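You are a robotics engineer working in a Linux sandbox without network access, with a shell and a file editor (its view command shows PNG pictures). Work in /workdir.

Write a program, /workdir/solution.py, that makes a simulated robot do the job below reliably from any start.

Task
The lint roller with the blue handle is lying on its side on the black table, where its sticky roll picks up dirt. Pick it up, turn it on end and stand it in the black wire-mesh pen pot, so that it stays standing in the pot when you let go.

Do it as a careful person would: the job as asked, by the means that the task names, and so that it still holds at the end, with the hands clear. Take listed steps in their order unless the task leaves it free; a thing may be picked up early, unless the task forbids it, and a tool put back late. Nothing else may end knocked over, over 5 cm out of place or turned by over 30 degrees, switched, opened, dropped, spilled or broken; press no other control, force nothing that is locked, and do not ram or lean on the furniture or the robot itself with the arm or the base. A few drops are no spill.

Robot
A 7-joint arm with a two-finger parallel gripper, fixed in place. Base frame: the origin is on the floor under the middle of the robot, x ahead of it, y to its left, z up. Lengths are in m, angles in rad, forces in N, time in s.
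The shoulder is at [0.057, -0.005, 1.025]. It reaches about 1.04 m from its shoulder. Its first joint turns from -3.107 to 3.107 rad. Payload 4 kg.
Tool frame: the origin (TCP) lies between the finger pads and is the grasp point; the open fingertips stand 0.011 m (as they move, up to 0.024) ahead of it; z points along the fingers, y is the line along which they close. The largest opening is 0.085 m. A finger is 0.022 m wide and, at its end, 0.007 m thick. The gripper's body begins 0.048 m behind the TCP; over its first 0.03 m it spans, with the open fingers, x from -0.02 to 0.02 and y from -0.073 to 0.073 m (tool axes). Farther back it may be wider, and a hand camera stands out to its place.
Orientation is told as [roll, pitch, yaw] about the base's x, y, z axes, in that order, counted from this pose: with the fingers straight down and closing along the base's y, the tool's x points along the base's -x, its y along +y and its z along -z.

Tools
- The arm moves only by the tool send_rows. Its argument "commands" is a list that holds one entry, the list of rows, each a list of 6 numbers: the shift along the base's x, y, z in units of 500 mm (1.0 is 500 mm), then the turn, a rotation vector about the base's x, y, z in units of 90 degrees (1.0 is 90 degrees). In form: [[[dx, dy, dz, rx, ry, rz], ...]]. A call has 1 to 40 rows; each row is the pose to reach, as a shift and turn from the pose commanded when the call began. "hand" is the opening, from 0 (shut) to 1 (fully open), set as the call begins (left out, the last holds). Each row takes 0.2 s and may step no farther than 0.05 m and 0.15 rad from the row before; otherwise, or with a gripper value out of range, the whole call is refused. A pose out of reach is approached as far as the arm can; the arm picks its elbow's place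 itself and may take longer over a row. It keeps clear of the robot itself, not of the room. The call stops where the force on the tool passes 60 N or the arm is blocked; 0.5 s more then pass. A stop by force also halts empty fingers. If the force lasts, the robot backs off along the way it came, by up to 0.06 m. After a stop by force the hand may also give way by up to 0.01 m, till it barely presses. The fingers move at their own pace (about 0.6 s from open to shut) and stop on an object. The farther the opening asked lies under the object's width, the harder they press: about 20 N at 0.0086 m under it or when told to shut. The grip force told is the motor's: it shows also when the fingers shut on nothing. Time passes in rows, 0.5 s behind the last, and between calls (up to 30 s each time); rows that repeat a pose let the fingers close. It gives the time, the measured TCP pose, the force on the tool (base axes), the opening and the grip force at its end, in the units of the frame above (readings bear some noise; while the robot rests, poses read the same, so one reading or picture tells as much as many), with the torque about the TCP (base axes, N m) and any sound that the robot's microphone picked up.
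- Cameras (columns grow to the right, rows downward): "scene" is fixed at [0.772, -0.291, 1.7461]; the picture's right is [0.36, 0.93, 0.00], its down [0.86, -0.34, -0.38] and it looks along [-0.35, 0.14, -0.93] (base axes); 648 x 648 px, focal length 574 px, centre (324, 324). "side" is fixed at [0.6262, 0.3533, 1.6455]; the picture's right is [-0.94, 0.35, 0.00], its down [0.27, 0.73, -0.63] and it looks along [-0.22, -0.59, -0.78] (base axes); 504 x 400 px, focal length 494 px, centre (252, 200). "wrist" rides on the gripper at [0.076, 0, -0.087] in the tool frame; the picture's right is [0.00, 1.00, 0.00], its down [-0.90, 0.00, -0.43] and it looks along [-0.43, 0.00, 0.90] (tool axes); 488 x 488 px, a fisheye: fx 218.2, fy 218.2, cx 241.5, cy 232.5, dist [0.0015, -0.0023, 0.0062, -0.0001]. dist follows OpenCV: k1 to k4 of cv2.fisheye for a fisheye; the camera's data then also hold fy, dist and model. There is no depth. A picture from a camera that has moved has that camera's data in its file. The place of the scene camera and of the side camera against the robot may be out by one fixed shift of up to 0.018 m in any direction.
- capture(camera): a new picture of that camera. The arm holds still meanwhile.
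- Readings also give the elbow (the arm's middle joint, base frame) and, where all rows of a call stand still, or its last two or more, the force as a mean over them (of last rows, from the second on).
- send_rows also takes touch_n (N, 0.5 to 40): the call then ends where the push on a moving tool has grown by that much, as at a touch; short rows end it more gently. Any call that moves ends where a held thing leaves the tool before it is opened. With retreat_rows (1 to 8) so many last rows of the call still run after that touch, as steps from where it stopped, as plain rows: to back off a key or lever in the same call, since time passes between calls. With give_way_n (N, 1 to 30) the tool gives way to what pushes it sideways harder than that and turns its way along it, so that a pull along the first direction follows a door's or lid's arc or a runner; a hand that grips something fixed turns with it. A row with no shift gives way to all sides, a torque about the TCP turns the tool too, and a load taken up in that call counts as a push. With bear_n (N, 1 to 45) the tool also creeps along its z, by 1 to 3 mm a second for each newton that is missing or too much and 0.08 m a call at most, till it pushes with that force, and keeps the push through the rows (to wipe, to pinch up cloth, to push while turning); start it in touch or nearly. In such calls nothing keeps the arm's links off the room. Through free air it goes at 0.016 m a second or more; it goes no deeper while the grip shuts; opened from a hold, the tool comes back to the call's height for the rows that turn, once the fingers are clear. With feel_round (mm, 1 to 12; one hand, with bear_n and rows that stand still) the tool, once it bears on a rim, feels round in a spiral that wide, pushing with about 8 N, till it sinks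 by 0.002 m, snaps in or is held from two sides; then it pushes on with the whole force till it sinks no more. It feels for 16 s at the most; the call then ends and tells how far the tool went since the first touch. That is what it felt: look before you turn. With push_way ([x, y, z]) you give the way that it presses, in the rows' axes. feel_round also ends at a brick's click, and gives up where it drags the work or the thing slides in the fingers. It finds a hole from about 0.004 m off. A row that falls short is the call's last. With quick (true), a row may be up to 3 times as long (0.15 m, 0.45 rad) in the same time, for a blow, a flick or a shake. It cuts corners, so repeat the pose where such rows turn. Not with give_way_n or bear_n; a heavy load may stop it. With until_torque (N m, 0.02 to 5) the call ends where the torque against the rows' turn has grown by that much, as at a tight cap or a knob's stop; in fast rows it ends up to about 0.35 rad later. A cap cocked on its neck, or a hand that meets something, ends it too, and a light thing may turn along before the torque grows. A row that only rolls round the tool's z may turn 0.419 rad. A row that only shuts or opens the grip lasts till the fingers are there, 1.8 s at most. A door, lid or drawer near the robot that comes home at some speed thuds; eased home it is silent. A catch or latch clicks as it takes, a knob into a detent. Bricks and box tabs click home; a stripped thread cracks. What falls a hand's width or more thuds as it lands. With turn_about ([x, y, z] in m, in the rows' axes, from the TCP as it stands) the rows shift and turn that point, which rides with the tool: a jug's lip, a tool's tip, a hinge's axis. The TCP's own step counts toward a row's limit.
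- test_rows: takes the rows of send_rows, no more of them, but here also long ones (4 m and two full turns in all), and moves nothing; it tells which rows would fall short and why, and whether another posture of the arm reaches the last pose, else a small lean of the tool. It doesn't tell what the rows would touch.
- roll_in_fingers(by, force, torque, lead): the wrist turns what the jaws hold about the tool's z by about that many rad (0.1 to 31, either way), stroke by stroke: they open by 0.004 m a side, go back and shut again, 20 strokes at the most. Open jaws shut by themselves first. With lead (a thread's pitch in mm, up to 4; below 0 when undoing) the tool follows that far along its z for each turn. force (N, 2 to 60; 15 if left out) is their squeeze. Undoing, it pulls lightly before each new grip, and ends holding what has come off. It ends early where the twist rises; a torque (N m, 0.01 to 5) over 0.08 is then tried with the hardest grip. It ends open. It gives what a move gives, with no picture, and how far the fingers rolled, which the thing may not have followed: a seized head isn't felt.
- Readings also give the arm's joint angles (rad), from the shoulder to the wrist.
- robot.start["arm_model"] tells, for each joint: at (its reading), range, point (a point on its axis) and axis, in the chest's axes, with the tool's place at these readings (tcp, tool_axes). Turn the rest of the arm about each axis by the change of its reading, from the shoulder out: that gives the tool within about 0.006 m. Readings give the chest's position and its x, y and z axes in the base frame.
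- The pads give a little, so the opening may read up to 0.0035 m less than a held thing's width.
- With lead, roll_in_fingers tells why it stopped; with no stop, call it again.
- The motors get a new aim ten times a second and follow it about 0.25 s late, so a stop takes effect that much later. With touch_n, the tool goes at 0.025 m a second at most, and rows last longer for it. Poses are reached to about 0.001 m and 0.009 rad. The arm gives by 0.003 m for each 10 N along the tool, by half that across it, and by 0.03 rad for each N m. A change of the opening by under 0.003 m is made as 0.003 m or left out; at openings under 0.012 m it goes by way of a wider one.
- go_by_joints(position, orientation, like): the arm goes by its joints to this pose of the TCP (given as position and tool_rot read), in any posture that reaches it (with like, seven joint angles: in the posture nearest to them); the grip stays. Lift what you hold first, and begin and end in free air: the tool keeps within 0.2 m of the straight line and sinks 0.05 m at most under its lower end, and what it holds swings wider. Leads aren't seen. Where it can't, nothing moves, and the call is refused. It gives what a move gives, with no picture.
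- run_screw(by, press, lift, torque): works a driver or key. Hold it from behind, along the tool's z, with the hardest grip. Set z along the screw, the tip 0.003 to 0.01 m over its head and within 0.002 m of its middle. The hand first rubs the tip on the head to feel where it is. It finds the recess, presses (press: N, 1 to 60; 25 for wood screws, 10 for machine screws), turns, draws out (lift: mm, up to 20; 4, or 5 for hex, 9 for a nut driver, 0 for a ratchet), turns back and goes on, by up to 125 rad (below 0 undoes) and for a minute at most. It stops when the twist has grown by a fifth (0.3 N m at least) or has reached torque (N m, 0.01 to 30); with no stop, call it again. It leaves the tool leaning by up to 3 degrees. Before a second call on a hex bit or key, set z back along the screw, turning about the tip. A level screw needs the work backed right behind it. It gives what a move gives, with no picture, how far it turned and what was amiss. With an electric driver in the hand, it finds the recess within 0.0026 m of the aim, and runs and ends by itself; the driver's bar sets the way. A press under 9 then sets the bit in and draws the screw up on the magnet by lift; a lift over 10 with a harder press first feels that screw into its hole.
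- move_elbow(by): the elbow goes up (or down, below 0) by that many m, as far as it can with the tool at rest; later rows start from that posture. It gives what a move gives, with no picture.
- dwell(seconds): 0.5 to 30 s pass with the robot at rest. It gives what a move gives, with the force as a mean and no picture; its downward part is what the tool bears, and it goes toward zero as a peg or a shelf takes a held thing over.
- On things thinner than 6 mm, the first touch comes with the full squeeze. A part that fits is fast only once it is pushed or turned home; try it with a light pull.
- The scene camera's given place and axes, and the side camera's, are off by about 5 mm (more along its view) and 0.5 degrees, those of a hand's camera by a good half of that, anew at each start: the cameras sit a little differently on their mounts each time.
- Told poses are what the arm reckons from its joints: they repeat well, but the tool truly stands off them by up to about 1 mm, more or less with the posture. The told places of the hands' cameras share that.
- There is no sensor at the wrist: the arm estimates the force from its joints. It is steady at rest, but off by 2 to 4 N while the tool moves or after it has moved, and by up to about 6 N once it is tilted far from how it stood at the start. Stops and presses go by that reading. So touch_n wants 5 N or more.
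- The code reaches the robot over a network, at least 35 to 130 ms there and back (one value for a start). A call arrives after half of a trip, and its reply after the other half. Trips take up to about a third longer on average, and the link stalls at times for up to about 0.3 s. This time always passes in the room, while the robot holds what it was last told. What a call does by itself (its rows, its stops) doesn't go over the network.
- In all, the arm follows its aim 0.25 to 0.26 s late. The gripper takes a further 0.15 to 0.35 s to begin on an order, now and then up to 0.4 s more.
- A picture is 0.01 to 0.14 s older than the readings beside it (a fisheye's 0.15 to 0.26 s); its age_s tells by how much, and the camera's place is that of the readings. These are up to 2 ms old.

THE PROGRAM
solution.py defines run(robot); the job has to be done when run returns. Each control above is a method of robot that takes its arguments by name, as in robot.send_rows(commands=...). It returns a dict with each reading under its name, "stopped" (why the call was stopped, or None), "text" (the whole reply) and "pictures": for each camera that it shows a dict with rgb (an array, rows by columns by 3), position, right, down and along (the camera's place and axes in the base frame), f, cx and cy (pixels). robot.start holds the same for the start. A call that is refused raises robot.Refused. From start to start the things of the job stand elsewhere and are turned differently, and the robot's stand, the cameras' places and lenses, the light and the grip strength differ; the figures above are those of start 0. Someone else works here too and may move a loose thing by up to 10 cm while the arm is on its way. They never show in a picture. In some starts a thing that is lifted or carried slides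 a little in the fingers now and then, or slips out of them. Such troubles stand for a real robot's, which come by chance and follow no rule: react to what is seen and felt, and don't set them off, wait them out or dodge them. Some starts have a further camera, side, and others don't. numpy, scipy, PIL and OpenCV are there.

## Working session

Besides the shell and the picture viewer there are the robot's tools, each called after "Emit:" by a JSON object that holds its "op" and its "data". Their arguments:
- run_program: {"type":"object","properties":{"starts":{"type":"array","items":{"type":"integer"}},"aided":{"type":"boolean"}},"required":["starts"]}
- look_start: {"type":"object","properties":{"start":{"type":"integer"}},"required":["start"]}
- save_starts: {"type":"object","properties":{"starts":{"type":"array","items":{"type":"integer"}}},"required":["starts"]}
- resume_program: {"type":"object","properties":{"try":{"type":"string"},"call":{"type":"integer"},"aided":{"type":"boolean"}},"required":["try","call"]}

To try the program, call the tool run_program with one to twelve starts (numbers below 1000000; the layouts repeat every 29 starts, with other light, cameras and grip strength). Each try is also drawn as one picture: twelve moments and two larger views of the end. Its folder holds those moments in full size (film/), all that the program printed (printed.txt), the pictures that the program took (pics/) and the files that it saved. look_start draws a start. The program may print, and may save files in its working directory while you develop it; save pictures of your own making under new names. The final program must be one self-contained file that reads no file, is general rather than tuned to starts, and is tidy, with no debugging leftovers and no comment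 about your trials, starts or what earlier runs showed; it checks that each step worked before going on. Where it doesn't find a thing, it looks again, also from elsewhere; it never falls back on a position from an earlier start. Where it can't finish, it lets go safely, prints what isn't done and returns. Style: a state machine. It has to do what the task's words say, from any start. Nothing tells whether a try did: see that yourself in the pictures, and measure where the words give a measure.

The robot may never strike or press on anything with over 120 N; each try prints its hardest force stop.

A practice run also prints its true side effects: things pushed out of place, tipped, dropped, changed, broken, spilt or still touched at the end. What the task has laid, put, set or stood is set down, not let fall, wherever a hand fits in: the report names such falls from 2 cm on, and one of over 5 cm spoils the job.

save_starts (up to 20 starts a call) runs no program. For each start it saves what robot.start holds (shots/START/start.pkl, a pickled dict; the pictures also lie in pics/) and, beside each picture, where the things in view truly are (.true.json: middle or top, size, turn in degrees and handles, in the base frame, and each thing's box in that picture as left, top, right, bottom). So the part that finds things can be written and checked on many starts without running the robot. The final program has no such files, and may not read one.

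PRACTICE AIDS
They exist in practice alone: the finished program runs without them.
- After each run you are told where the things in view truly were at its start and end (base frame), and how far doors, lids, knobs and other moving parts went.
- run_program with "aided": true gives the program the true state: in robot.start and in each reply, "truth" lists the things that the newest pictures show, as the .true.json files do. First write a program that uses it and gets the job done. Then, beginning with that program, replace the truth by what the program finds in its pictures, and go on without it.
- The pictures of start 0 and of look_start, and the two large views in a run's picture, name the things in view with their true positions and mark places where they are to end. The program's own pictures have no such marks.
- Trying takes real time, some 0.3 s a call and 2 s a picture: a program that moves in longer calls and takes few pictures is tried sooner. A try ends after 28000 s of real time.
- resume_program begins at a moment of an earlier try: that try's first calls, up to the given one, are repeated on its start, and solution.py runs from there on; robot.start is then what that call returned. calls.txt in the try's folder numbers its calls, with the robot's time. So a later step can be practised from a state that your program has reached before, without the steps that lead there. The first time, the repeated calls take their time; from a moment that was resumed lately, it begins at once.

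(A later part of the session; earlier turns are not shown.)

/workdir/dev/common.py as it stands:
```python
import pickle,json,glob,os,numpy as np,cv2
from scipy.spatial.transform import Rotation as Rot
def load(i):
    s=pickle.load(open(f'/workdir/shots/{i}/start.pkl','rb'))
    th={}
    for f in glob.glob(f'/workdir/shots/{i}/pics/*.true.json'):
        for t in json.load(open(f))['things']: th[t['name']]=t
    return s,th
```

```bash
cd /workdir && ls runs/020_start266 && cat runs/020_start266/trace.txt | head -150
```

```text
calls.txt
film
film.png
log.pkl
pics
printed.txt
solution.py
trace.txt
SURVEY 
      find_resting_roller scene [0.913 0.115 0.786] [-0.738 -0.675  0.   ]
      find_pot scene ok score 0.67 at [ 0.656 -0.087]
      find_pot wrist ok score 0.59 at [ 0.645 -0.076]
      find_resting_roller wrist [0.897 0.126 0.786] [-0.739 -0.674  0.   ]
APPROACH 
   #1 go_by_joints  {} t 8.8 p [0.87  0.136 0.972] F [0.0, 2.6, 1.3] w 0.0851 0.0 q [ 0.14  1.02 -0.05  0.55  0.01  1.07  0.64]  
INSPECT 
      find_resting_roller wrist [0.893 0.125 0.786] [-0.736 -0.677  0.   ]
   #4 send_rows 22 {} t 14.1 p [0.869 0.136 0.972] F [-0.3, 1.6, 2.4] w 0.0851 0.0 q [ 0.08  1.04 -0.27  0.54  0.22  1.08  2.08]  
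      mount_error [ 1.5  1.  -2.1]
      find_pot wrist None score 0.13 at [ 0.713 -0.024]
   #6 send_rows 22 {} t 19.3 p [0.87  0.135 0.973] F [0.9, 3.7, 0.1] w 0.0851 0.0 q [ 0.13  1.03 -0.06  0.54  0.01  1.08  0.65]  
INSPECT 
      find_resting_roller wrist [0.893 0.125 0.786] [-0.734 -0.679  0.   ]
      find_pot wrist None score 0.07 at [0.774 0.066]
      find_pot scene None score 0.16 at [0.565 0.058]
      find_pot side ok score 0.68 at [ 0.651 -0.071]
TAKE lean -25 bank 15 face -1 pot 0
   #10 send_rows 5 {'hand': 0.49411764705882355} t 22.1 p [0.87  0.135 0.973] F [0.9, 3.6, 0.2] w 0.042 0.1 q [ 0.13  1.03 -0.06  0.54  0.01  1.08  0.65]  
   #11 send_rows 8 {} t 24.3 p [0.891 0.14  0.834] F [0.0, 2.9, 1.8] w 0.042 0.0 q [ 0.14  1.18 -0.02  0.64 -0.03  0.82  0.67]  
      find_resting_roller wrist [0.893 0.124 0.786] [-0.738 -0.675  0.   ]
      find_pot wrist None score 0.00 at [ 0.491 -0.23 ]
      find_pot scene ok score 0.37 at [ 0.656 -0.087]
   #14 send_rows 12 {'touch_n': 8} t 27.8 p [0.913 0.146 0.796] F [-1.5, 0.7, 0.7] w 0.042 0.0 q [ 0.15  1.33 -0.01  0.43 -0.03  0.89  0.66]  
   #15 send_rows 5 {'hand': 0.0} t 29.9 p [0.913 0.145 0.795] F [-1.4, 0.7, 0.9] w 0.0221 33.8 q [ 0.15  1.33 -0.01  0.43 -0.03  0.89  0.66]  
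      find_held_roller station -28.4 lean -155.4 side -0.3 off 9.3
RELAY 
   #18 send_rows 21 {} t 35.5 p [0.8   0.161 0.814] F [1.2, 1.7, 6.3] w 0.0213 33.8 q [ 0.52  1.13  0.46  0.88 -0.06  0.89 -0.6 ]  
   #19 send_rows 21 {} t 40.2 p [0.675 0.177 0.814] F [0.6, -2.0, 13.0] w 0.0213 33.7 q [ 0.74  1.15  0.72  0.93 -0.22  1.25 -1.66]  
   #20 send_rows 10 {'touch_n': 6} t 41.5 p [0.676 0.175 0.811] F [-1.4, 0.5, 5.1] w 0.0213 33.9 q [ 0.74  1.15  0.72  0.93 -0.22  1.25 -1.66] stopped in row 4: the force on the tool changed by as much as was asked; the commanded pose now lies on the row's line, as far along as the tool got {'stopped in row 4': "the force on the tool changed by as much as was asked; the commanded pose now lies on the row's line, as far along as the tool got"}
   #21 send_rows 5 {'hand': 0.49411764705882355} t 43.5 p [0.676 0.175 0.811] F [-1.4, 0.3, 4.3] w 0.042 0.0 q [ 0.74  1.15  0.72  0.93 -0.22  1.25 -1.66]  
   #22 send_rows 7 {} t 45.5 p [0.671 0.197 0.856] F [1.5, -0.2, 2.2] w 0.042 0.1 q [ 0.75  1.11  0.73  0.85 -0.21  1.37 -1.68]  
   #23 send_rows 10 {} t 48.0 p [0.646 0.227 1.036] F [1.2, 0.2, 2.7] w 0.042 0.0 q [ 0.71  1.    0.73  0.43 -0.17  1.85 -1.66]  
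      find_resting_roller wrist [0.67  0.197 0.786] [-0.26   0.966  0.   ]
APPROACH 
   #25 go_by_joints  {} t 59.8 p [0.686 0.108 0.962] F [0.8, 2.5, -0.8] w 0.042 0.1 q [-0.13  0.96 -0.06  0.77 -0.55  1.57  2.  ]  
INSPECT 
      find_resting_roller wrist [0.672 0.194 0.786] [-0.26   0.966  0.   ]
      find_pot wrist None score 0.13 at [0.556 0.063]
      find_pot scene None score 0.22 at [0.686 0.072]
      find_pot side ok score 0.68 at [ 0.651 -0.071]
TAKE lean 35 bank -5 face 1 pot 1
   #30 send_rows 5 {'hand': 0.49411764705882355} t 62.0 p [0.686 0.108 0.962] F [0.8, 2.1, -0.8] w 0.042 0.2 q [-0.13  0.96 -0.06  0.77 -0.55  1.57  2.  ]  
   #31 send_rows 8 {} t 64.2 p [0.684 0.135 0.828] F [0.2, 1.0, -1.4] w 0.042 0.0 q [-0.09  1.08 -0.06  0.97 -0.58  1.28  2.14]  
      find_resting_roller wrist [0.672 0.194 0.786] [-0.261  0.965  0.   ]
      find_pot wrist None score 0.06 at [0.505 0.071]
      find_pot scene ok score 0.45 at [ 0.655 -0.087]
   #34 send_rows 12 {'touch_n': 8} t 67.6 p [0.68  0.162 0.792] F [1.6, 0.3, 1.5] w 0.042 0.1 q [-0.05  1.12 -0.08  1.01 -0.58  1.19  2.15]  
   #35 send_rows 5 {'hand': 0.0} t 69.6 p [0.68  0.162 0.792] F [1.6, 0.2, 1.3] w 0.0224 33.7 q [-0.05  1.12 -0.08  1.01 -0.58  1.19  2.15]  
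      find_held_roller station -32.6 lean 34.0 side -0.1 off -5.7
LIFT 
   #37 send_rows 6 {} t 71.8 p [0.681 0.162 0.86 ] F [0.5, 0.4, -2.0] w 0.0224 33.4 q [-0.04  1.03 -0.05  0.97 -0.58  1.3   2.08]  
      find_held_roller station -32.6 lean 34.2 side -0.1 off -5.3
      find_pot wrist None score 0.04 at [0.497 0.056]
      find_pot scene ok score 0.39 at [ 0.655 -0.087]
UPEND 
   #41 send_rows 29 {} t 79.3 p [0.677 0.166 1.023] F [-2.2, 3.1, 1.3] w 0.0224 33.2 q [0.94 0.94 0.68 1.01 0.46 1.32 1.47]  
      find_held_roller station -33.0 lean 34.3 side 0.0 off -5.5
      find_pot wrist ok score 0.29 at [ 0.64  -0.077]
CARRY 
   #44 send_rows 16 {} t 83.8 p [ 0.64  -0.072  1.024] F [-0.2, 0.1, 1.8] w 0.0221 33.4 q [0.64 0.92 0.76 1.1  0.4  1.4  1.4 ]  
ALIGN 
      find_held_roller station -33.2 lean 34.6 side 0.1 off -4.8
      find_pot wrist ok score 0.50 at [ 0.642 -0.076]
LOWER 
   #47 send_rows 25 {'touch_n': 5} t 90.0 p [ 0.641 -0.071  0.917] F [-0.8, -2.6, 1.5] w 0.0221 33.8 q [0.63 1.05 0.73 1.19 0.35 1.24 1.26]  
      find_held_roller station -33.0 lean 34.3 side 0.1 off -5.5
SEAT 
   #49 send_rows 5 {'touch_n': 5} t 92.1 p [ 0.642 -0.07   0.912] F [-2.9, -2.2, 3.4] w 0.0221 34.0 q [0.64 1.06 0.73 1.2  0.36 1.23 1.25]  
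   #50 send_rows 16 {'touch_n': 5} t 95.3 p [ 0.642 -0.07   0.905] F [-2.1, -1.6, 3.6] w 0.0221 33.7 q [0.65 1.08 0.74 1.21 0.34 1.22 1.26] stopped in row 13: the force on the tool changed by as much as was asked; the commanded pose now lies on the row's line, as far along as the tool got {'stopped in row 13': "the force on the tool changed by as much as was asked; the commanded pose now lies on the row's line, as far along as the tool got"}
      find_held_roller station -33.2 lean 34.5 side 0.1 off -5.4
RELEASE 
   #52 send_rows 5 {'hand': 1.0} t 98.2 p [ 0.642 -0.07   0.905] F [-1.9, -1.8, 3.1] w 0.0851 0.0 q [0.64 1.08 0.74 1.21 0.34 1.22 1.26]  
   #53 send_rows 12 {} t 101.2 p [0.641 0.021 0.967] F [-1.4, -2.2, 3.9] w 0.0851 0.2 q [0.72 1.05 0.72 0.98 0.33 1.51 1.29]  
   #54 send_rows 7 {} t 103.2 p [0.641 0.021 1.027] F [-1.0, -3.2, 3.1] w 0.0851 0.0 q [0.71 1.   0.75 0.9  0.35 1.61 1.38]  
VERIFY 
   #55 dwell  {} t 104.7 p [0.641 0.021 1.027] F [-1.1, -3.2, 3.1] w 0.0851 0.0 q [0.71 1.   0.75 0.9  0.35 1.61 1.38]  
      find_potted_roller wrist [ 0.642 -0.078  0.87 ] [ 0.005  0.017 -1.   ]
      find_pot wrist ok score 0.63 at [ 0.642 -0.077]
```

View /workdir/runs/020_start266/film.png

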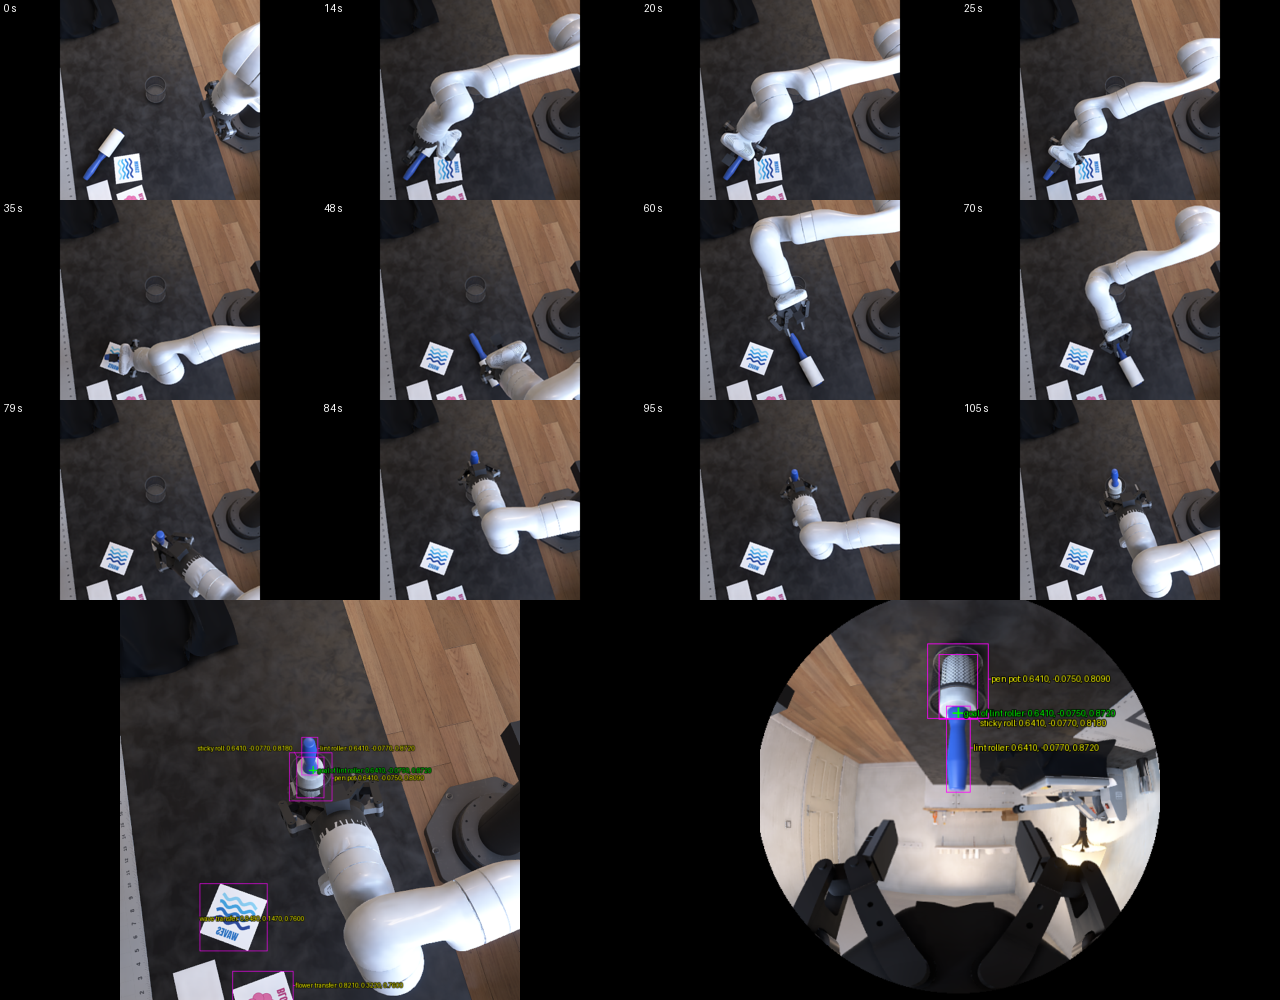

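```bash
cd /workdir && ls runs/020_start266/pics runs/020_start266/film && cat runs/020_start266/printed.txt && cat src/20_vision.py
```

```text
runs/020_start266/film:
00_0s.png
01_14s.png
02_20s.png
03_25s.png
04_35s.png
05_48s.png
06_60s.png
07_70s.png
08_79s.png
09_84s.png
10_95s.png
11_105s.png

runs/020_start266/pics:
000_scene.json
000_scene.png
000_side.json
000_side.png
000_wrist.json
000_wrist.png
004_wrist.json
004_wrist.png
007_wrist.json
007_wrist.png
010_wrist.json
010_wrist.png
011_scene.json
011_scene.png
012_side.json
012_side.png
015_wrist.json
015_wrist.png
016_scene.json
016_scene.png
020_wrist.json
020_wrist.png
031_wrist.json
031_wrist.png
035_wrist.json
035_wrist.png
036_scene.json
036_scene.png
037_side.json
037_side.png
040_wrist.json
040_wrist.png
041_scene.json
041_scene.png
045_wrist.json
045_wrist.png
047_wrist.json
047_wrist.png
048_scene.json
048_scene.png
052_wrist.json
052_wrist.png
055_wrist.json
055_wrist.png
060_wrist.json
060_wrist.png
064_wrist.json
064_wrist.png
070_wrist.json
070_wrist.png
Done: the lint roller stands in the pen pot.
surv appr insp insp take rela appr insp take lift upen carr alig lowe seat rele veri t 104.7
# ---------------------------------------------------------------- pictures

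class View:
    """One picture with its camera.  A wrist picture also knows the hand that is in it."""

    def __init__(self, camera, picture, hand=None, opening=0.0):
        self.camera, self.picture = camera, picture
        self.hand, self.opening = hand, opening
        self.position = np.array(picture["position"], float)
        self.axes = np.array([picture["right"], picture["down"], picture["along"]], float)
        self.fisheye = picture.get("model") == "fisheye"
        red, green, blue = np.moveaxis(np.asarray(picture["rgb"], np.float32), -1, 0)
        self.grey = (red + green + blue) / 3
        self.light = (red + green) / 2
        self.blueness = blue - self.light
        self.blue = ramp(self.blueness / (np.minimum(blue, 190) + 25), 0.20, 0.36)
        self.white = ramp(np.minimum(np.minimum(red, green), blue), 75, 125)
        self.warm = ramp((red - blue) / (red + 25), 0.14, 0.28)

    def project(self, points):
        x, y, z = np.moveaxis((points - self.position) @ self.axes.T, -1, 0)
        if self.fisheye:
            off_axis = np.hypot(x, y) + 1e-12
            angle = np.arctan2(off_axis, z)
            scale = angle * np.polyval([*self.picture["dist"][::-1], 1.0], angle ** 2) / off_axis
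        else:
            scale = 1 / np.maximum(z, 1e-6)
        f = self.picture["f"]
        return np.stack([self.picture["cx"] - 0.5 + f * scale * x,
                         self.picture["cy"] - 0.5 + self.picture.get("fy", f) * scale * y], -1)

    @staticmethod
    def sample(image, pixels):
        return ndimage.map_coordinates(image, [pixels[..., 1], pixels[..., 0]], order=1, mode="nearest")

    def sees(self, points):
        """Which points lie in the picture and are not behind the hand."""
        pixels = self.project(points)
        seen = ((pixels > 2) & (pixels < np.array(self.grey.shape[::-1]) - 3)).all(-1)
        seen &= unit(points - self.position) @ self.axes[2] > np.cos(1.08)
        if self.hand is not None:
            eye = (self.position - self.hand.position) @ self.hand.tool
            rays = (points - self.position) @ self.hand.tool
            for face, tip in ((0.02, -0.008), (0.011, 0.027), (-0.011, 0.027), (-0.02, -0.008)):
                share = (face - eye[0]) / np.minimum(rays[..., 0], -1e-9)
                side, ahead = np.abs(eye[1] + share * rays[..., 1]), eye[2] + share * rays[..., 2]
                past_pad = side - self.opening / 2
                finger = (past_pad > -0.002) & (past_pad < 0.018 - 0.7 * np.minimum(ahead, 0))
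                seen &= ~((share < 1) & ((ahead < -0.045) | finger & (ahead < tip)))
        return seen

    def behind(self, points, roller):
        """Which points the roller hides."""
        rays = unit(points - self.position)
        hidden = np.zeros(points.shape[:-1], bool)
        for station in np.linspace(-HALF_LENGTH, HALF_LENGTH - 0.015, 18):
            ball = roller.middle + station * roller.axis - self.position
            hidden |= ball @ ball - (rays @ ball) ** 2 < (roller_radius(station) + 0.005) ** 2
        return hidden


# ---------------------------------------------------------------- finding the roller

def roller_likeness(view, middles, axes):
    """For each pose, from -1 to 1: is there a blue handle with a white roll on it?"""
    sideways = unit(np.cross(axes, middles - view.position))

    def share(image, stations, spread, margin):
        station, side = combinations(stations, spread)
        offset = side * (roller_radius(station) + margin)
        points = middles[:, None] + station[:, None] * axes[:, None] + offset[:, None] * sideways[:, None]
        return ((2 * view.sample(image, view.project(points)) - 1) * view.sees(points)).mean(1)

    handle, roll = np.linspace(-0.1, -0.008, 9), np.linspace(0.022, 0.095, 5)
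    return (0.30 * share(view.blue, handle, (-0.6, 0, 0.6), 0)
            - 0.15 * share(view.blue, handle, (-1, 1), 0.006)
            - 0.08 * share(view.blue, (-0.128, -0.121), (-0.5, 0.5), 0)
            + 0.30 * share(view.white, roll, (-0.75, 0, 0.75), 0)
            - 0.11 * share(view.white, roll, (-1, 1), 0.006)
            - 0.06 * share(view.white, (0.135, 0.145), (-0.5, 0.5), 0))


def likeliest(view, middles, axes):
    scores = roller_likeness(view, middles, axes)
    best = scores.argmax()
    return Roller(middles[best], axes[best]), scores[best]


def roller_outline(view, roller):
    """Points of the roller's outline, with their tangents, outward directions and whether they are blue."""
    eye = view.position - roller.middle
    eye_station = eye @ roller.axis
    toward = eye - eye_station * roller.axis
    distance, toward = length(toward), unit(toward)
    sideways = np.cross(roller.axis, toward)
    parts = []

    def add(stations, radii, angles, tangent, outward, blue):
        radial = np.cos(angles)[:, None] * toward + np.sin(angles)[:, None] * sideways
        points = roller.middle + stations[:, None] * roller.axis + radii[:, None] * radial
        parts.append((points, tangent(radial), outward(radial), np.full(len(points), blue)))

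    for blue, stations in ((True, np.linspace(-0.102, -0.004, 22)), (False, np.linspace(0.008, 0.1, 20))):
        radii = roller_radius(stations)
        for side in (-1, 1):
            add(stations, radii, side * np.arccos(np.minimum(radii / distance, 1)),
                lambda radial: np.broadcast_to(roller.axis, radial.shape), lambda radial: radial, blue)

    def add_arc(station, radius, facing, near, blue):
        angles = np.linspace(-1.0, 1.0, 11) + (0 if near else np.pi)
        add(np.full(11, station), np.full(11, radius), angles,
            lambda radial: np.cross(roller.axis, radial),
            lambda radial: np.broadcast_to(facing * roller.axis, radial.shape), blue)

    add_arc(HANDLE_STATIONS[0], HANDLE_RADII[0], -1, eye_station > HANDLE_STATIONS[0], True)
    add_arc(ROLL_END, ROLL_RADIUS, 1, eye_station < ROLL_END, False)
    if eye_station < ROLL_START:
        add_arc(HANDLE_STATIONS[-1], HANDLE_RADII[-1], 1, True, True)
    else:
        add_arc(ROLL_START, ROLL_RADIUS, -1, True, False)
    return [np.concatenate(part) for part in zip(*parts)]


def outline_edges(view, roller, reach):
    """Match the outline to the picture's edges, up to `reach` pixels away.

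    Gives the outline points, the edge pixels, the normals there and how clear each edge is (0 to 1).
    """
    points, tangents, outward, blue = roller_outline(view, roller)
    pixels = view.project(points)
    normals = unit(view.project(points + 1e-4 * tangents) - pixels)[:, ::-1] * (1, -1)
    normals *= np.sign((normals * (view.project(points + 1e-4 * outward) - pixels)).sum(1))[:, None]
    offsets = np.arange(-reach - 2, reach + 2.1, 0.25)
    lines = pixels[:, None] + offsets[:, None] * normals[:, None]
    profiles = np.where(blue[:, None], view.sample(view.blueness, lines), view.sample(view.light, lines))
    falls = -ndimage.gaussian_filter1d(profiles, 3.0, axis=1, order=1, mode="nearest") * 4
    falls[blue] *= view.sample(view.blue, lines[blue] - 2 * normals[blue, None])
    falls[~blue] = np.maximum(falls[~blue], -0.6 * falls[~blue])
    peaks = falls == ndimage.maximum_filter1d(falls, 9, axis=1)
    best = (peaks * np.tanh(falls / 12) * np.exp(-0.5 * (offsets / reach) ** 2)).argmax(1)
    near = np.abs(offsets - offsets[best, None]) < 1.6
    weights = np.maximum(falls, 0) ** 2 * near + 1e-9
    shifts = (weights * offsets).sum(1) / weights.sum(1)
    clear = ramp(falls[np.arange(len(best)), best], 1.5, 6.0) * view.sees(points)
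    return points, pixels + shifts[:, None] * normals, normals, clear


def fit_roller(views, model, spreads, reaches=(8, 5, 3, 2, 2)):
    """Fit the roller's outline to the edges in some views.

    `model(values, view)` gives the roller as that view has it; the values start at zero and are
    expected within `spreads`.  Gives the values and the share of the visible outline that fits.
    """
    spreads = np.array(spreads, float)
    values, support = np.zeros(len(spreads)), 0.0
    for reach in reaches:
        matches = [outline_edges(view, model(values, view), reach) for view in views]
        clear = np.concatenate([match[3] for match in matches])
        anchors = [model(values, view) for view in views]

        def misses(trial):
            parts = []
            for view, anchor, (points, edges, normals, _) in zip(views, anchors, matches):
                roller = model(trial, view)
                moved = roller.middle + (points - anchor.middle) @ turn(np.cross(anchor.axis, roller.axis)).T
                parts.append(((view.project(moved) - edges) * normals).sum(1))
            return np.concatenate(parts)

        for _ in range(4):
            miss = misses(values)
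            slopes = np.stack([(misses(values + step) - miss) / 1e-3 for step in 1e-3 * np.diag(spreads)], 1)
            weights = clear / (1 + (miss / (0.3 * reach)) ** 2)
            normal = slopes.T @ (weights[:, None] * slopes) + np.eye(len(spreads))
            values = values - spreads * np.linalg.solve(normal, slopes.T @ (weights * miss) + values / spreads)
        visible = sum(view.sees(match[0]).sum() for view, match in zip(views, matches))
        support = (clear * (np.abs(misses(values)) < 1.3)).sum() / max(visible, 60)
    return values, support


def shifted_on_table(roller, x, y, swing):
    return Roller(roller.middle + (x, y, 0.0), turn(swing * UP) @ roller.axis)


def refit_resting_roller(view, rough):
    """The roller on the table, measured exactly, if it is near `rough`; else None."""
    found, best = None, 0.6
    for shift in (0.0, -0.006, 0.006, -0.012, 0.012):
        start = Roller(rough.middle + shift * level(heading(rough.axis)), rough.axis)
        values, support = fit_roller([view], lambda values, _: shifted_on_table(start, *values), (0.01, 0.01, 0.1))
        if support > best:
            found, best = shifted_on_table(start, *values), support
    return found


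def blue_spots(view, centre, reach, height):
    """Points at this height that are seen in the midst of something blue and as thick as the handle."""
    grid = plane_grid(centre, reach, 0.003, height)
    blue = (view.sample(view.blue, view.project(grid)) > 0.5) & view.sees(grid)
    thick = ndimage.binary_erosion(ndimage.binary_closing(blue, iterations=3), iterations=2)
    spots = grid[::2, ::2][thick[::2, ::2]]
    return spots[::len(spots) // 400 + 1]


def find_resting_roller(view, centre, reach):
    """The roller lying or standing on the table within `reach` of `centre`, or None."""
    to_middle = 0.06
    lying = LYING_Z, level(np.radians(np.arange(0, 360, 6))), 0.15
    standing = STANDING_Z + to_middle, -UP[None], 0.45
    for height, axes, least_score in (lying, standing):
        spots = blue_spots(view, centre, reach, height)
        if len(spots):
            middles = (spots[:, None] + to_middle * axes).reshape(-1, 3)
            rough, score = likeliest(view, middles, np.tile(axes, (len(spots), 1)))
            found = refit_resting_roller(view, rough) if score > least_score else None
            if found is not None:
                return found
    return None


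def mount_error(views, roller):
    """How far the wrist camera sits off its told place (tool axes), from views of the resting roller."""
    def model(values, view):
        true = shifted_on_table(roller, *values[3:])
        return Roller(true.middle - view.hand.tool @ values[:3], true.axis)

    values, support = fit_roller(views, model, (0.004, 0.004, 0.004, 0.01, 0.01, 0.05), (10, 8, 5, 3, 2, 2))
    return values[:3] if support > 0.55 and length(values[:3]) < 0.015 else None


def shifted_in_grip(held, slide, pivot, sink=0.0, aside=0.0, skew=0.0):
    """The held roller, slid along itself and pivoted between the pads, and a little displaced otherwise."""
    slide, pivot = np.asarray(slide)[..., None], np.asarray(pivot)[..., None]
    across = np.array([0.0, 1.0, 0.0])
    normal = np.cross(held.axis, across)
    axis = unit(np.cos(pivot) * held.axis + np.sin(pivot) * normal + skew * across)
    station = -held.middle @ held.axis
    grip = held.middle + station * held.axis + sink * normal + aside * across
    return Roller(grip + (slide - station) * axis, axis)


def find_held_roller(view, expected):
    """The roller in the fingers, in tool axes, allowing for its having slid or pivoted; or None."""
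    starts, slides = [expected], np.arange(-0.02, 0.07, 0.002)
    for pivot in np.radians(np.arange(-24, 40, 4)) * np.sign(expected.axis[0]):
        options = shifted_in_grip(expected, slides, np.full_like(slides, pivot))
        scores = roller_likeness(view, *in_base(options, view.hand))
        if scores.max() > 0:
            starts.append(chosen(options, scores.argmax()))
    found, best = None, 0.4
    for rough in starts:
        values, support = fit_roller([view], lambda values, _: in_base(shifted_in_grip(rough, *values), view.hand),
                                     (0.005, 0.05, 0.002, 0.001, 0.004), (12, 8, 5, 3, 2))
        held = shifted_in_grip(rough, *values)
        score = support - 0.06 * ramp(displacement(held, expected), 0.004, 0.012)
        if score > best:
            found, best = held, score
    return found


def find_potted_roller(view, pot):
    """The roller standing in the pot, upright or leaning on its wall; or None."""
    x, y, lean_x, lean_y = combinations(*[(-0.01, 0, 0.01)] * 2, *[np.arange(-0.24, 0.25, 0.04)] * 2)
    axes = unit(np.stack([lean_x, lean_y, -np.ones_like(x)], -1))
    feet = np.stack([pot[0] + x, pot[1] + y, np.full_like(x, POT_FLOOR_Z)], -1)
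    rough, score = likeliest(view, feet - HALF_LENGTH * axes, axes)

    def model(values, _):
        return Roller(rough.middle + values[:3], unit(rough.axis + (*values[3:], 0.0)))

    values, support = fit_roller([view], model, (0.005, 0.005, 0.005, 0.05, 0.05), (5, 3, 2, 2))
    return model(values, view) if score > 0.2 and support > 0.35 else None


# ---------------------------------------------------------------- finding the pot

def ring_evidence(view, centre, reach, step, height, roller):
    """For each place of a square grid: how plainly a wire ring of the pot's size lies round it at this height.

    Gives the summed evidence and the share of the ring that could be seen.
    """
    half = int(np.ceil(POT_RADIUS / step)) + 2
    grid = plane_grid(centre, (round(reach / step) + half) * step, step, height)
    pixels = view.project(grid)
    pixel_size = length(np.append(centre[:2], height) - view.position) / view.picture["f"]
    blur = max(0.0014, 0.8 * pixel_size) / step
    grey = view.sample(view.grey, pixels)
    flat = blur ** 2 * ndimage.gaussian_filter(np.log(grey + 10), blur)
    xx, yy = (ndimage.correlate1d(flat, (1, -2, 1), axis) for axis in (0, 1))
    xy = np.gradient(np.gradient(flat, axis=0), axis=1)
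    seen = view.sees(grid)
    if roller is not None:
        seen &= ~view.behind(grid, roller)
    weight = seen / (np.sqrt(xx ** 2 + 2 * xy ** 2 + yy ** 2) + 0.015)
    pale = ramp(ndimage.uniform_filter(grey, round(0.02 / step)), 135, 185)
    dark = 1 - np.maximum(pale, view.sample(view.warm, pixels))
    x, y = np.mgrid[-half:half + 1, -half:half + 1]
    distance = np.maximum(np.hypot(x, y), 1e-9)
    ring = np.maximum(1 - np.abs(distance - POT_RADIUS / step), 0)
    ring /= ring.sum()
    evidence = sum(fftconvolve(-part * weight * dark, ring * factor / distance ** 2, "valid")
                   for part, factor in ((xx, x * x), (xy, 2 * x * y), (yy, y * y)))
    return evidence, fftconvolve(seen.astype(float), ring, "valid")


def pot_scores(view, centre, reach, step, roller):
    """For each place of a square grid: how plainly the rings of the pot's rim and foot show there."""
    rim, rim_seen = ring_evidence(view, centre, reach, step, POT_RIM_Z - POT_WIRE, roller)
    foot, foot_seen = ring_evidence(view, centre, reach, step, TABLE_Z + POT_WIRE, roller)
    return (rim + 0.6 * foot) / np.maximum(rim_seen + 0.6 * foot_seen, 1.0)


def pot_match(view, centre, reach, step, roller):
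    """The likeliest place of the pot within `reach` of `centre`, and its score."""
    scores = pot_scores(view, centre, reach, step, roller)
    best = np.unravel_index(scores.argmax(), scores.shape)
    return plane_grid(centre, reach, step, TABLE_Z)[best], scores[best]


def find_pot(view, centre, reach, roller=None):
    """The middle of the pot's foot within `reach` of `centre`, or None.

    The roller may hide part of it.  A fainter match will do if it lies right at `centre`.
    """
    place, _ = pot_match(view, centre, reach, 0.0015, roller)
    place, score = pot_match(view, place, 0.004, 0.0005, roller)
    return place if score > (0.27 if length((place - centre)[:2]) < 0.025 else 0.42) else None


def mesh_covers(view, roller):
    """Whether the pot's dark wires cross the white roll, as they do once it is well inside."""
    sideways = unit(np.cross(roller.axis, roller.middle - view.position))
    stations, sides = np.meshgrid(np.linspace(0.015, 0.085, 71), np.linspace(-0.5, 0.5, 7) * ROLL_RADIUS)
    points = roller.middle + stations[..., None] * roller.axis + sides[..., None] * sideways
    shades = np.log(view.sample(view.grey, view.project(points)) + 10)
    return np.abs(shades - ndimage.uniform_filter1d(shades, 21, axis=1)).mean() > 0.055


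# ---------------------------------------------------------------- the table

class TableMap:
    """Where the table is, where it is bare, and where the arm is known to have room."""

    REACH, STEP = 1.3, 0.01

    def __init__(self, views, roller, pot, hand):
        grid = plane_grid((0, 0), self.REACH, self.STEP, TABLE_Z)
        around = gap_to_roller(grid, roller)
        top, other = around < 0.04, np.zeros(around.shape, bool)
        for view in sorted(views, key=lambda view: view.hand is not None):
            pixels = view.project(grid)
            seen = view.sees(grid) & ~self.behind_robot(view, grid, pixels, hand)
            if not (seen & (around < 0.3)).any():
                continue
            grey = view.sample(ndimage.gaussian_filter(view.grey, 1.0), pixels)
            usual = np.percentile(grey[seen & (around < 0.3)], 40)
            dark = seen & (grey < 2 * usual) & (view.sample(view.warm, pixels) < 0.6)
            even = ndimage.morphological_gradient(np.log(grey + 10), 3) < 0.3
            seeds = (around < 0.04) | ndimage.binary_erosion(top, iterations=8)
            patches, _ = ndimage.label(ndimage.binary_opening(dark & even, iterations=2) | seeds)
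            top |= ndimage.binary_dilation(np.isin(patches, patches[seeds]), iterations=2, mask=dark)
            other |= seen & ~(dark & (grey > 0.45 * usual)) & ~view.behind(grid, roller)
        top = ndimage.binary_fill_holes(top | (length(grid - pot) < POT_RADIUS))
        self.bare = self.depth_inside(top & ~other)
        self.top = self.depth_inside(self.hull(top))
        self.room = self.depth_inside(self.hull(top | (length(grid[..., :2]) < 0.4)))

    @staticmethod
    def behind_robot(view, grid, pixels, hand):
        """Where the robot's dark parts, the stand and the hand, could pass for the table."""
        rays = unit(grid - view.position)
        hidden = np.zeros(grid.shape[:-1], bool)
        balls = [(height * UP, 0.25) for height in np.linspace(0, 0.85, 6)]
        if view.hand is None:
            balls.append((hand.position - 0.06 * hand.tool[:, 2], 0.13))
        else:
            hidden |= pixels[..., 1] > view.picture["cy"] + 15
        for centre, radius in balls:
            ball = centre - view.position
            hidden |= ball @ ball - np.maximum(rays @ ball, 0) ** 2 < radius ** 2
        return hidden

    @staticmethod
    def hull(mask):
        corners = cv2.convexHull(np.argwhere(mask)[:, ::-1].astype(np.int32))
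        return cv2.fillConvexPoly(np.zeros(mask.shape, np.uint8), corners, 1) > 0

    def depth_inside(self, mask):
        """A function that tells how far points lie inside the mask (negative outside)."""
        depths = self.STEP * (ndimage.distance_transform_edt(mask) - ndimage.distance_transform_edt(~mask))
        return lambda points: ndimage.map_coordinates(
            depths, np.moveaxis(points[..., :2] + self.REACH, -1, 0) / self.STEP, order=1, mode="nearest")
```

```bash
cd /workdir && python3 -c "
from PIL import Image
r='runs/020_start266/'
ims=[Image.open(r+'film/'+n).convert('RGB') for n in ['00_0s.png','03_25s.png','04_35s.png','05_48s.png']]
print([i.size for i in ims])
W=Image.new('RGB',(1400,1000))
for k,i in enumerate(ims):
    w,h=i.size
    c=i.crop((0,int(h*0.55),int(w*0.65),h)).resize((700,500),Image.LANCZOS)
    W.paste(c,((k%2)*700,(k//2)*500))
W.save('v/c.png')
ims=[Image.open(r+'pics/'+n).convert('RGB') for n in ['015_wrist.png','020_wrist.png','031_wrist.png']]
W=Image.new('RGB',(488*3,488))
for k,i in enumerate(ims): W.paste(i,(k*488,0))
W.save('v/d.png')
"; cat runs/020_start266/calls.txt | head -40
```

```text
[(640, 400), (640, 400), (640, 400), (640, 400)]
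1 8.8 s go_by_joints
2 8.9 s test_rows
3 8.9 s capture
4 14.1 s send_rows
5 14.2 s capture
6 19.3 s send_rows
7 19.4 s capture
8 19.7 s capture
9 19.9 s capture
10 22.1 s send_rows
11 24.3 s send_rows
12 24.4 s capture
13 24.7 s capture
14 27.8 s send_rows
15 29.9 s send_rows
16 30.0 s capture
17 30.7 s test_rows
18 35.5 s send_rows
19 40.2 s send_rows
20 41.5 s send_rows
21 43.5 s send_rows
22 45.5 s send_rows
23 48.0 s send_rows
24 48.1 s capture
25 59.8 s go_by_joints
26 59.9 s test_rows
27 59.9 s capture
28 60.2 s capture
29 60.4 s capture
30 62.0 s send_rows
31 64.2 s send_rows
32 64.3 s capture
33 64.6 s capture
34 67.6 s send_rows
35 69.6 s send_rows
36 69.7 s capture
37 71.8 s send_rows
38 71.9 s capture
39 72.5 s capture
40 72.9 s test_rows
```

View /workdir/v/c.png

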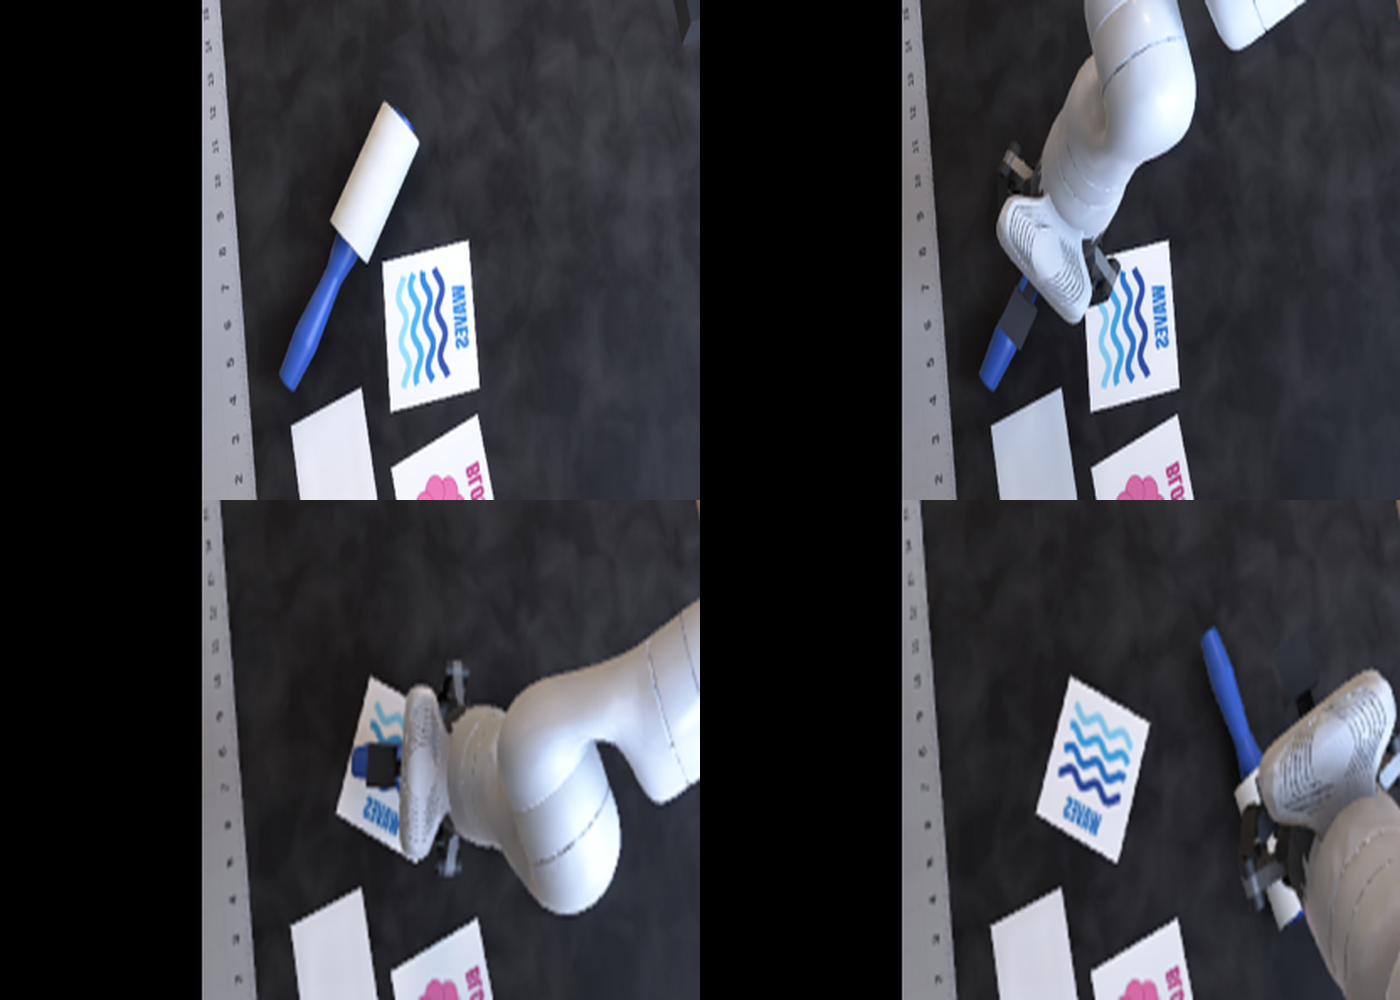

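View /workdir/v/d.png

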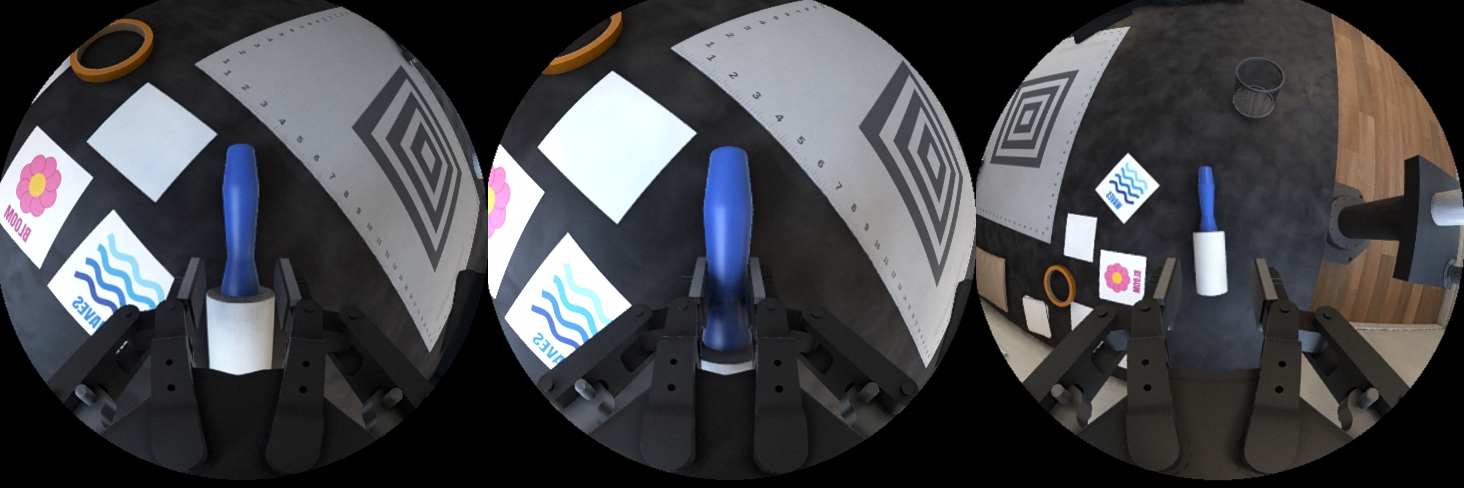

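```bash
cd /workdir && cat dev/holds.py dev/t_cover.py dev/debug_tail.py build.sh; ls dev
```

```text
import glob,re,numpy as np
out=[]
for f in sorted(glob.glob('runs/0[1-9]*/trace.txt')):
    state=None; first=None; w=None
    for l in open(f):
        m=re.match(r'^([A-Z_]+) ',l)
        if m: state=m.group(1)
        m=re.search(r' w ([\d.]+) ',l)
        if m: w=float(m.group(1))*1000
        m=re.search(r'find_held_roller (None|station (\S+) lean (\S+) side (\S+) off (\S+))',l)
        if m:
            if m.group(1)=='None': print(f[5:-10],state,'None'); continue
            v=np.array([float(m.group(i)) for i in (2,3,5)]+[w])
            if state=='TAKE': first=v
            elif state in('LIFT','ALIGN','LOWER') and first is not None: out.append((f[5:-10],state,v-first))
D=np.array([o[2] for o in out]); print(len(D),'station lean off opening: pct 50/90/99',np.round(np.percentile(abs(D),[50,90,99],axis=0),1).tolist())
seen=set()
for o in out:
    if (abs(o[2])>[7,7,7,1.1]).any() and o[0] not in seen: print(o[0],o[1],np.round(o[2],1)); seen.add(o[0])
from common import *
import sys,time
from multiprocessing import Pool
exec(open('lib.py').read())
if os.path.exists('try.py'): exec(open('try.py').read())
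np.set_printoptions(precision=2,suppress=True,linewidth=200)
mode=sys.argv[1];N=int(sys.argv[2])
ST=[]
def solve(pl,K,r,q):
    out=''
    for rnd in range(3):
        G=next(pl.grasps(r,q,[]),None)
        if G is None: return out+'NOGRASP'
        gp=grasp_pose(r,G.grip);side=np.sign(G.joints[5]);held=in_tool(r,gp)
        if G.for_pot:
            up=pl.lifted(held,gp);q=K.inverse(chosen(up,None),side)[0]
            if abs(q[5])<0.5: q=G.joints
            cs=pl.carries(held,q,(0,0),[])
            if cs:
                path=[up]+cs[0][1];sp=[travel(a,b) for a,b in zip(path,path[1:])];d=[pl.pot_distance(in_base(held,p)) for p in path[1:]]
                ST.append((sum(sp),sum(a for a,b in zip(sp,d) if b<0.08),min(d[:12]),np.mean([spine(in_base(held,p))[:,2].min()-TABLE_Z for p in path[:12]])))
            return out+('pot' if cs else 'NOCARRY')
        q=K.inverse(chosen(gp,None),side)[0]
        rs=pl.relays(r,G.grip,q);r2=in_base(held,rs[0][-1]);out+='rel '
        r=Roller(np.append(r2.middle[:2],LYING_Z),level(heading(r2.axis)))
    return out+'LOOP'
def work(i):
    s,th=load(i);rng=np.random.default_rng(i);res=[]
    hand=Pose(np.array(s['position']),Rot.from_euler('xyz',s['tool_rot']).as_matrix()@TOOL_DOWN)
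    views=[View(cam,p,hand if cam=='wrist' else None,s['grip_width']) for cam,p in s['pictures'].items() if cam!='side']
    tr=th['lint roller'];r0=Roller(np.array(tr['centre']),level(np.radians(tr['yaw'])));P0=np.array(th['pen pot']['centre']);P0[2]=TABLE_Z
    K=Kinematics(s);pl=Planner(K);pl.table=TableMap(views,r0,P0,hand);pl.pot_doubt=0.006
    for attempt in range(300):
        if len(res)>=N: break
        if attempt==299: print('no samples',i,pl.table.top(P0[None]))
        r,P=r0,P0;d=rng.uniform(0.04,0.1)*level(np.array(rng.uniform(0,6.283)))
        if mode=='roller': r=Roller(r0.middle+d,level(heading(r0.axis)+rng.uniform(-.4,.4)))
        elif mode=='pot': P=P0+d
        else:
            c=r0.middle+rng.uniform(0,1)*(P0-r0.middle)+d;r=Roller(np.append(c[:2],LYING_Z),level(np.array(rng.uniform(0,6.283))))
        pts=r.middle+np.linspace(-.108,.108,30)[:,None]*r.axis
        gap=(gap_to_pot(pts,P)-roller_radius(np.linspace(-.108,.108,30))).min()
        if gap<0.0 or pl.table.top(pts).min()<0.02 or pl.table.top(P[None])[0]<0.02: continue
        pl.pot=P;t=time.time();o=solve(pl,K,r,np.array(s['joint angles']))
        dd=P-r.middle
        res.append((i,o,'gap %.3f along %.2f across %.2f dist %.2f potdist %.2f rel-heading %.0f'%(gap,dd@r.axis,np.cross(r.axis,dd)[2],length((r.middle-K.shoulder)[:2]),length((P-K.shoulder)[:2]),(np.degrees(heading(r.axis)-heading(r.middle-K.shoulder))+180)%360-180),time.time()-t,r,P))
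    if i>26: print('travel, near travel, min dist in turn, height',np.percentile(ST,[10,50,90],axis=0).T)
    return res
with Pool(2) as Pl: R=sum(Pl.map(work,range(29),1),[])
print(Counter(r[1] for r in R),'time max %.1f'%max(r[3] for r in R))
for r in R:
    if not r[1].endswith('pot'): print(*r[:3])
pickle.dump([(r[0],tuple(r[4]),r[5]) for r in R if not r[1].endswith('pot')],open(f'fails_{mode}.pkl','wb'))


# ======== development only ========
import pickle as _pk, time as _time
_LOG = []; _OUT = []
def _p(*a):
    _OUT.append(' '.join(str(x) for x in a)); open('trace.txt', 'w').write('\n'.join(_OUT) + '\n')
class _Spy:
    def __init__(s, robot): s._r = robot; s.start = robot.start; s.Refused = robot.Refused; s.last = robot.start; s.job = None; s.n = 0; s.truth = {t['name']: t for t in robot.start.get('truth') or []}
    def __getattr__(s, name):
        f = getattr(s._r, name)
        def call(**kw):
            s.n += 1
            try: r = f(**kw)
            except s._r.Refused as e:
                _p('   #%d' % s.n, name, 'REFUSED', str(e)[:200]); raise
            if name == 'capture':
                s.truth = {t['name']: t for t in r.get('truth') or []}
                j = s.job
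                _LOG.append((s.state, kw['camera'], r['pictures'][kw['camera']], {k: v for k, v in s.last.items() if k not in ('pictures', 'truth')}, r.get('truth'), dict(n=s.n, mount=j.arm.mount, held=j.held and tuple(j.held), pot=j.planner.pot, roller=j.roller and tuple(j.roller))))
            elif name == 'test_rows':
                if r.get('would fall short'): _p('   #%d' % s.n, 'test_rows short', str(r['would fall short'])[:160])
            else:
                s.last = r
                _p('   #%d' % s.n, name, len(kw['commands'][0]) if 'commands' in kw else '', {k: v for k, v in kw.items() if k in ('hand', 'touch_n')}, 't', r['time_s'], 'p', np.round(r['position'], 3), 'F', r['ft_force'], 'w', r['grip_width'], r['gripper_force'], 'q', np.round(r['joint angles'], 2), r['stopped'] or '', {k: v for k, v in r.items() if k not in s.start and k not in ('stopped', 'text', 'pictures', 'truth') and 'mean' not in k and 'joints allow' not in k} or '')
            return r
        return call
def run(robot):
    np.set_printoptions(precision=3, suppress=True, linewidth=220)
    spy = _Spy(robot); job = spy.job = Job(spy); seq = []; g = globals()
    def true_roller():
        t = spy.truth
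        if 'lint roller' in t and 'sticky roll' in t: return Roller(np.array(t['lint roller']['centre']), unit(np.array(t['sticky roll']['axis'])))
    def wrap_fn(name, report):
        f = g[name]
        def w(*a):
            r = f(*a); _p('     ', name, report(r, *a)); return r
        g[name] = w
    def rep_roller(r, view, *a):
        t = true_roller()
        if r is None: return view.camera + ' None'
        return '%s %s %s' % (view.camera, r.middle, r.axis) + (' ERR %s ax %.1f' % (np.round(1000 * (r.middle - t.middle), 1), np.degrees(length(r.axis - t.axis))) if t else '')
    def rep_held(r, view, e):
        t = true_roller()
        if r is None: return 'None'
        o = 'station %.1f lean %.1f side %.1f off %.1f' % (-1000 * r.middle @ r.axis, np.degrees(np.arctan2(r.axis[2], r.axis[0])), np.degrees(r.axis[1]), 1000 * np.cross(r.axis, r.middle)[1])
        if t:
            b = in_base(r, view.hand); o += ' ERRfoot %s ax %.1f' % (np.round(1000 * (b.middle + .108 * b.axis - t.middle - .108 * t.axis), 1), np.degrees(length(b.axis - t.axis)))
        return o
    def rep_pot(r, view, centre, reach, roller=None):
        t = spy.truth.get('pen pot'); pl, sc = g['_last']
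        return '%s %s score %.2f at %s' % (view.camera, 'None' if r is None else 'ok', sc, pl[:2]) + (' ERR %s' % np.round(1000 * (pl[:2] - t['centre'][:2]), 1) if t else '')
    pm = g['pot_match']
    def pm2(*a): g['_last'] = pm(*a); return g['_last']
    g['pot_match'] = pm2
    wrap_fn('find_resting_roller', rep_roller); wrap_fn('find_potted_roller', rep_roller); wrap_fn('find_held_roller', rep_held); wrap_fn('find_pot', rep_pot)
    wrap_fn('mount_error', lambda r, *a: r if r is None else np.round(1000 * r, 1))
    for st in State:
        if st is State.END: continue
        def mk(st, f):
            def w():
                spy.state = st.name; seq.append(st.name[:4].lower())
                _p(st.name, ('lean %.0f bank %.0f face %d pot %d' % (*np.degrees(job.grasp.grip[:2]), job.grasp.grip.facing, job.grasp.for_pot)) if st is State.TAKE else '')
                return f()
            return w
        setattr(job, st.name.lower(), mk(st, getattr(job, st.name.lower())))
    if '_scenario' in g: _scenario(job)
    try: job.run()
    finally:
        print(' '.join(seq), 't', spy.last['time_s']); _pk.dump(_LOG, open('log.pkl', 'wb'))
#!/bin/bash
# build.sh [dev]
cd /workdir
python3 - "$1" <<'PY'
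import glob,sys
s="\n\n\n".join(open(f).read().strip("\n") for f in sorted(glob.glob('src/*.py')))+"\n"
open('dev/lib.py','w').write(s)
if sys.argv[1]=='dev': s+=open('dev/debug_tail.py').read()
open('solution.py','w').write(s)
PY
python3 -c "import solution" && wc -l solution.py
calib.py
calib2.py
common.py
debug_tail.py
drops.py
events.py
fails_drop.pkl
fails_pot.pkl
fails_roller.pkl
handview.py
holds.py
inhand.py
kin.py
landings.py
lib.py
lying.pkl
mk_lying.py
mk_pots.py
mounts.pkl
ortho.py
pick.py
pots.pkl
prof.py
reach.py
rect.py
scn_giveup.py
scn_moved.py
scn_stand.py
scn_tail.py
show_held.py
show_lying.py
t_carry.py
t_chroma.py
t_cover.py
t_held.py
t_held2.py
t_log.py
t_lying.py
t_mesh.py
t_mount.py
t_over.py
t_plan.py
t_pot.py
t_pots.py
t_ring.py
t_start.py
t_tail.py
tile.py
```

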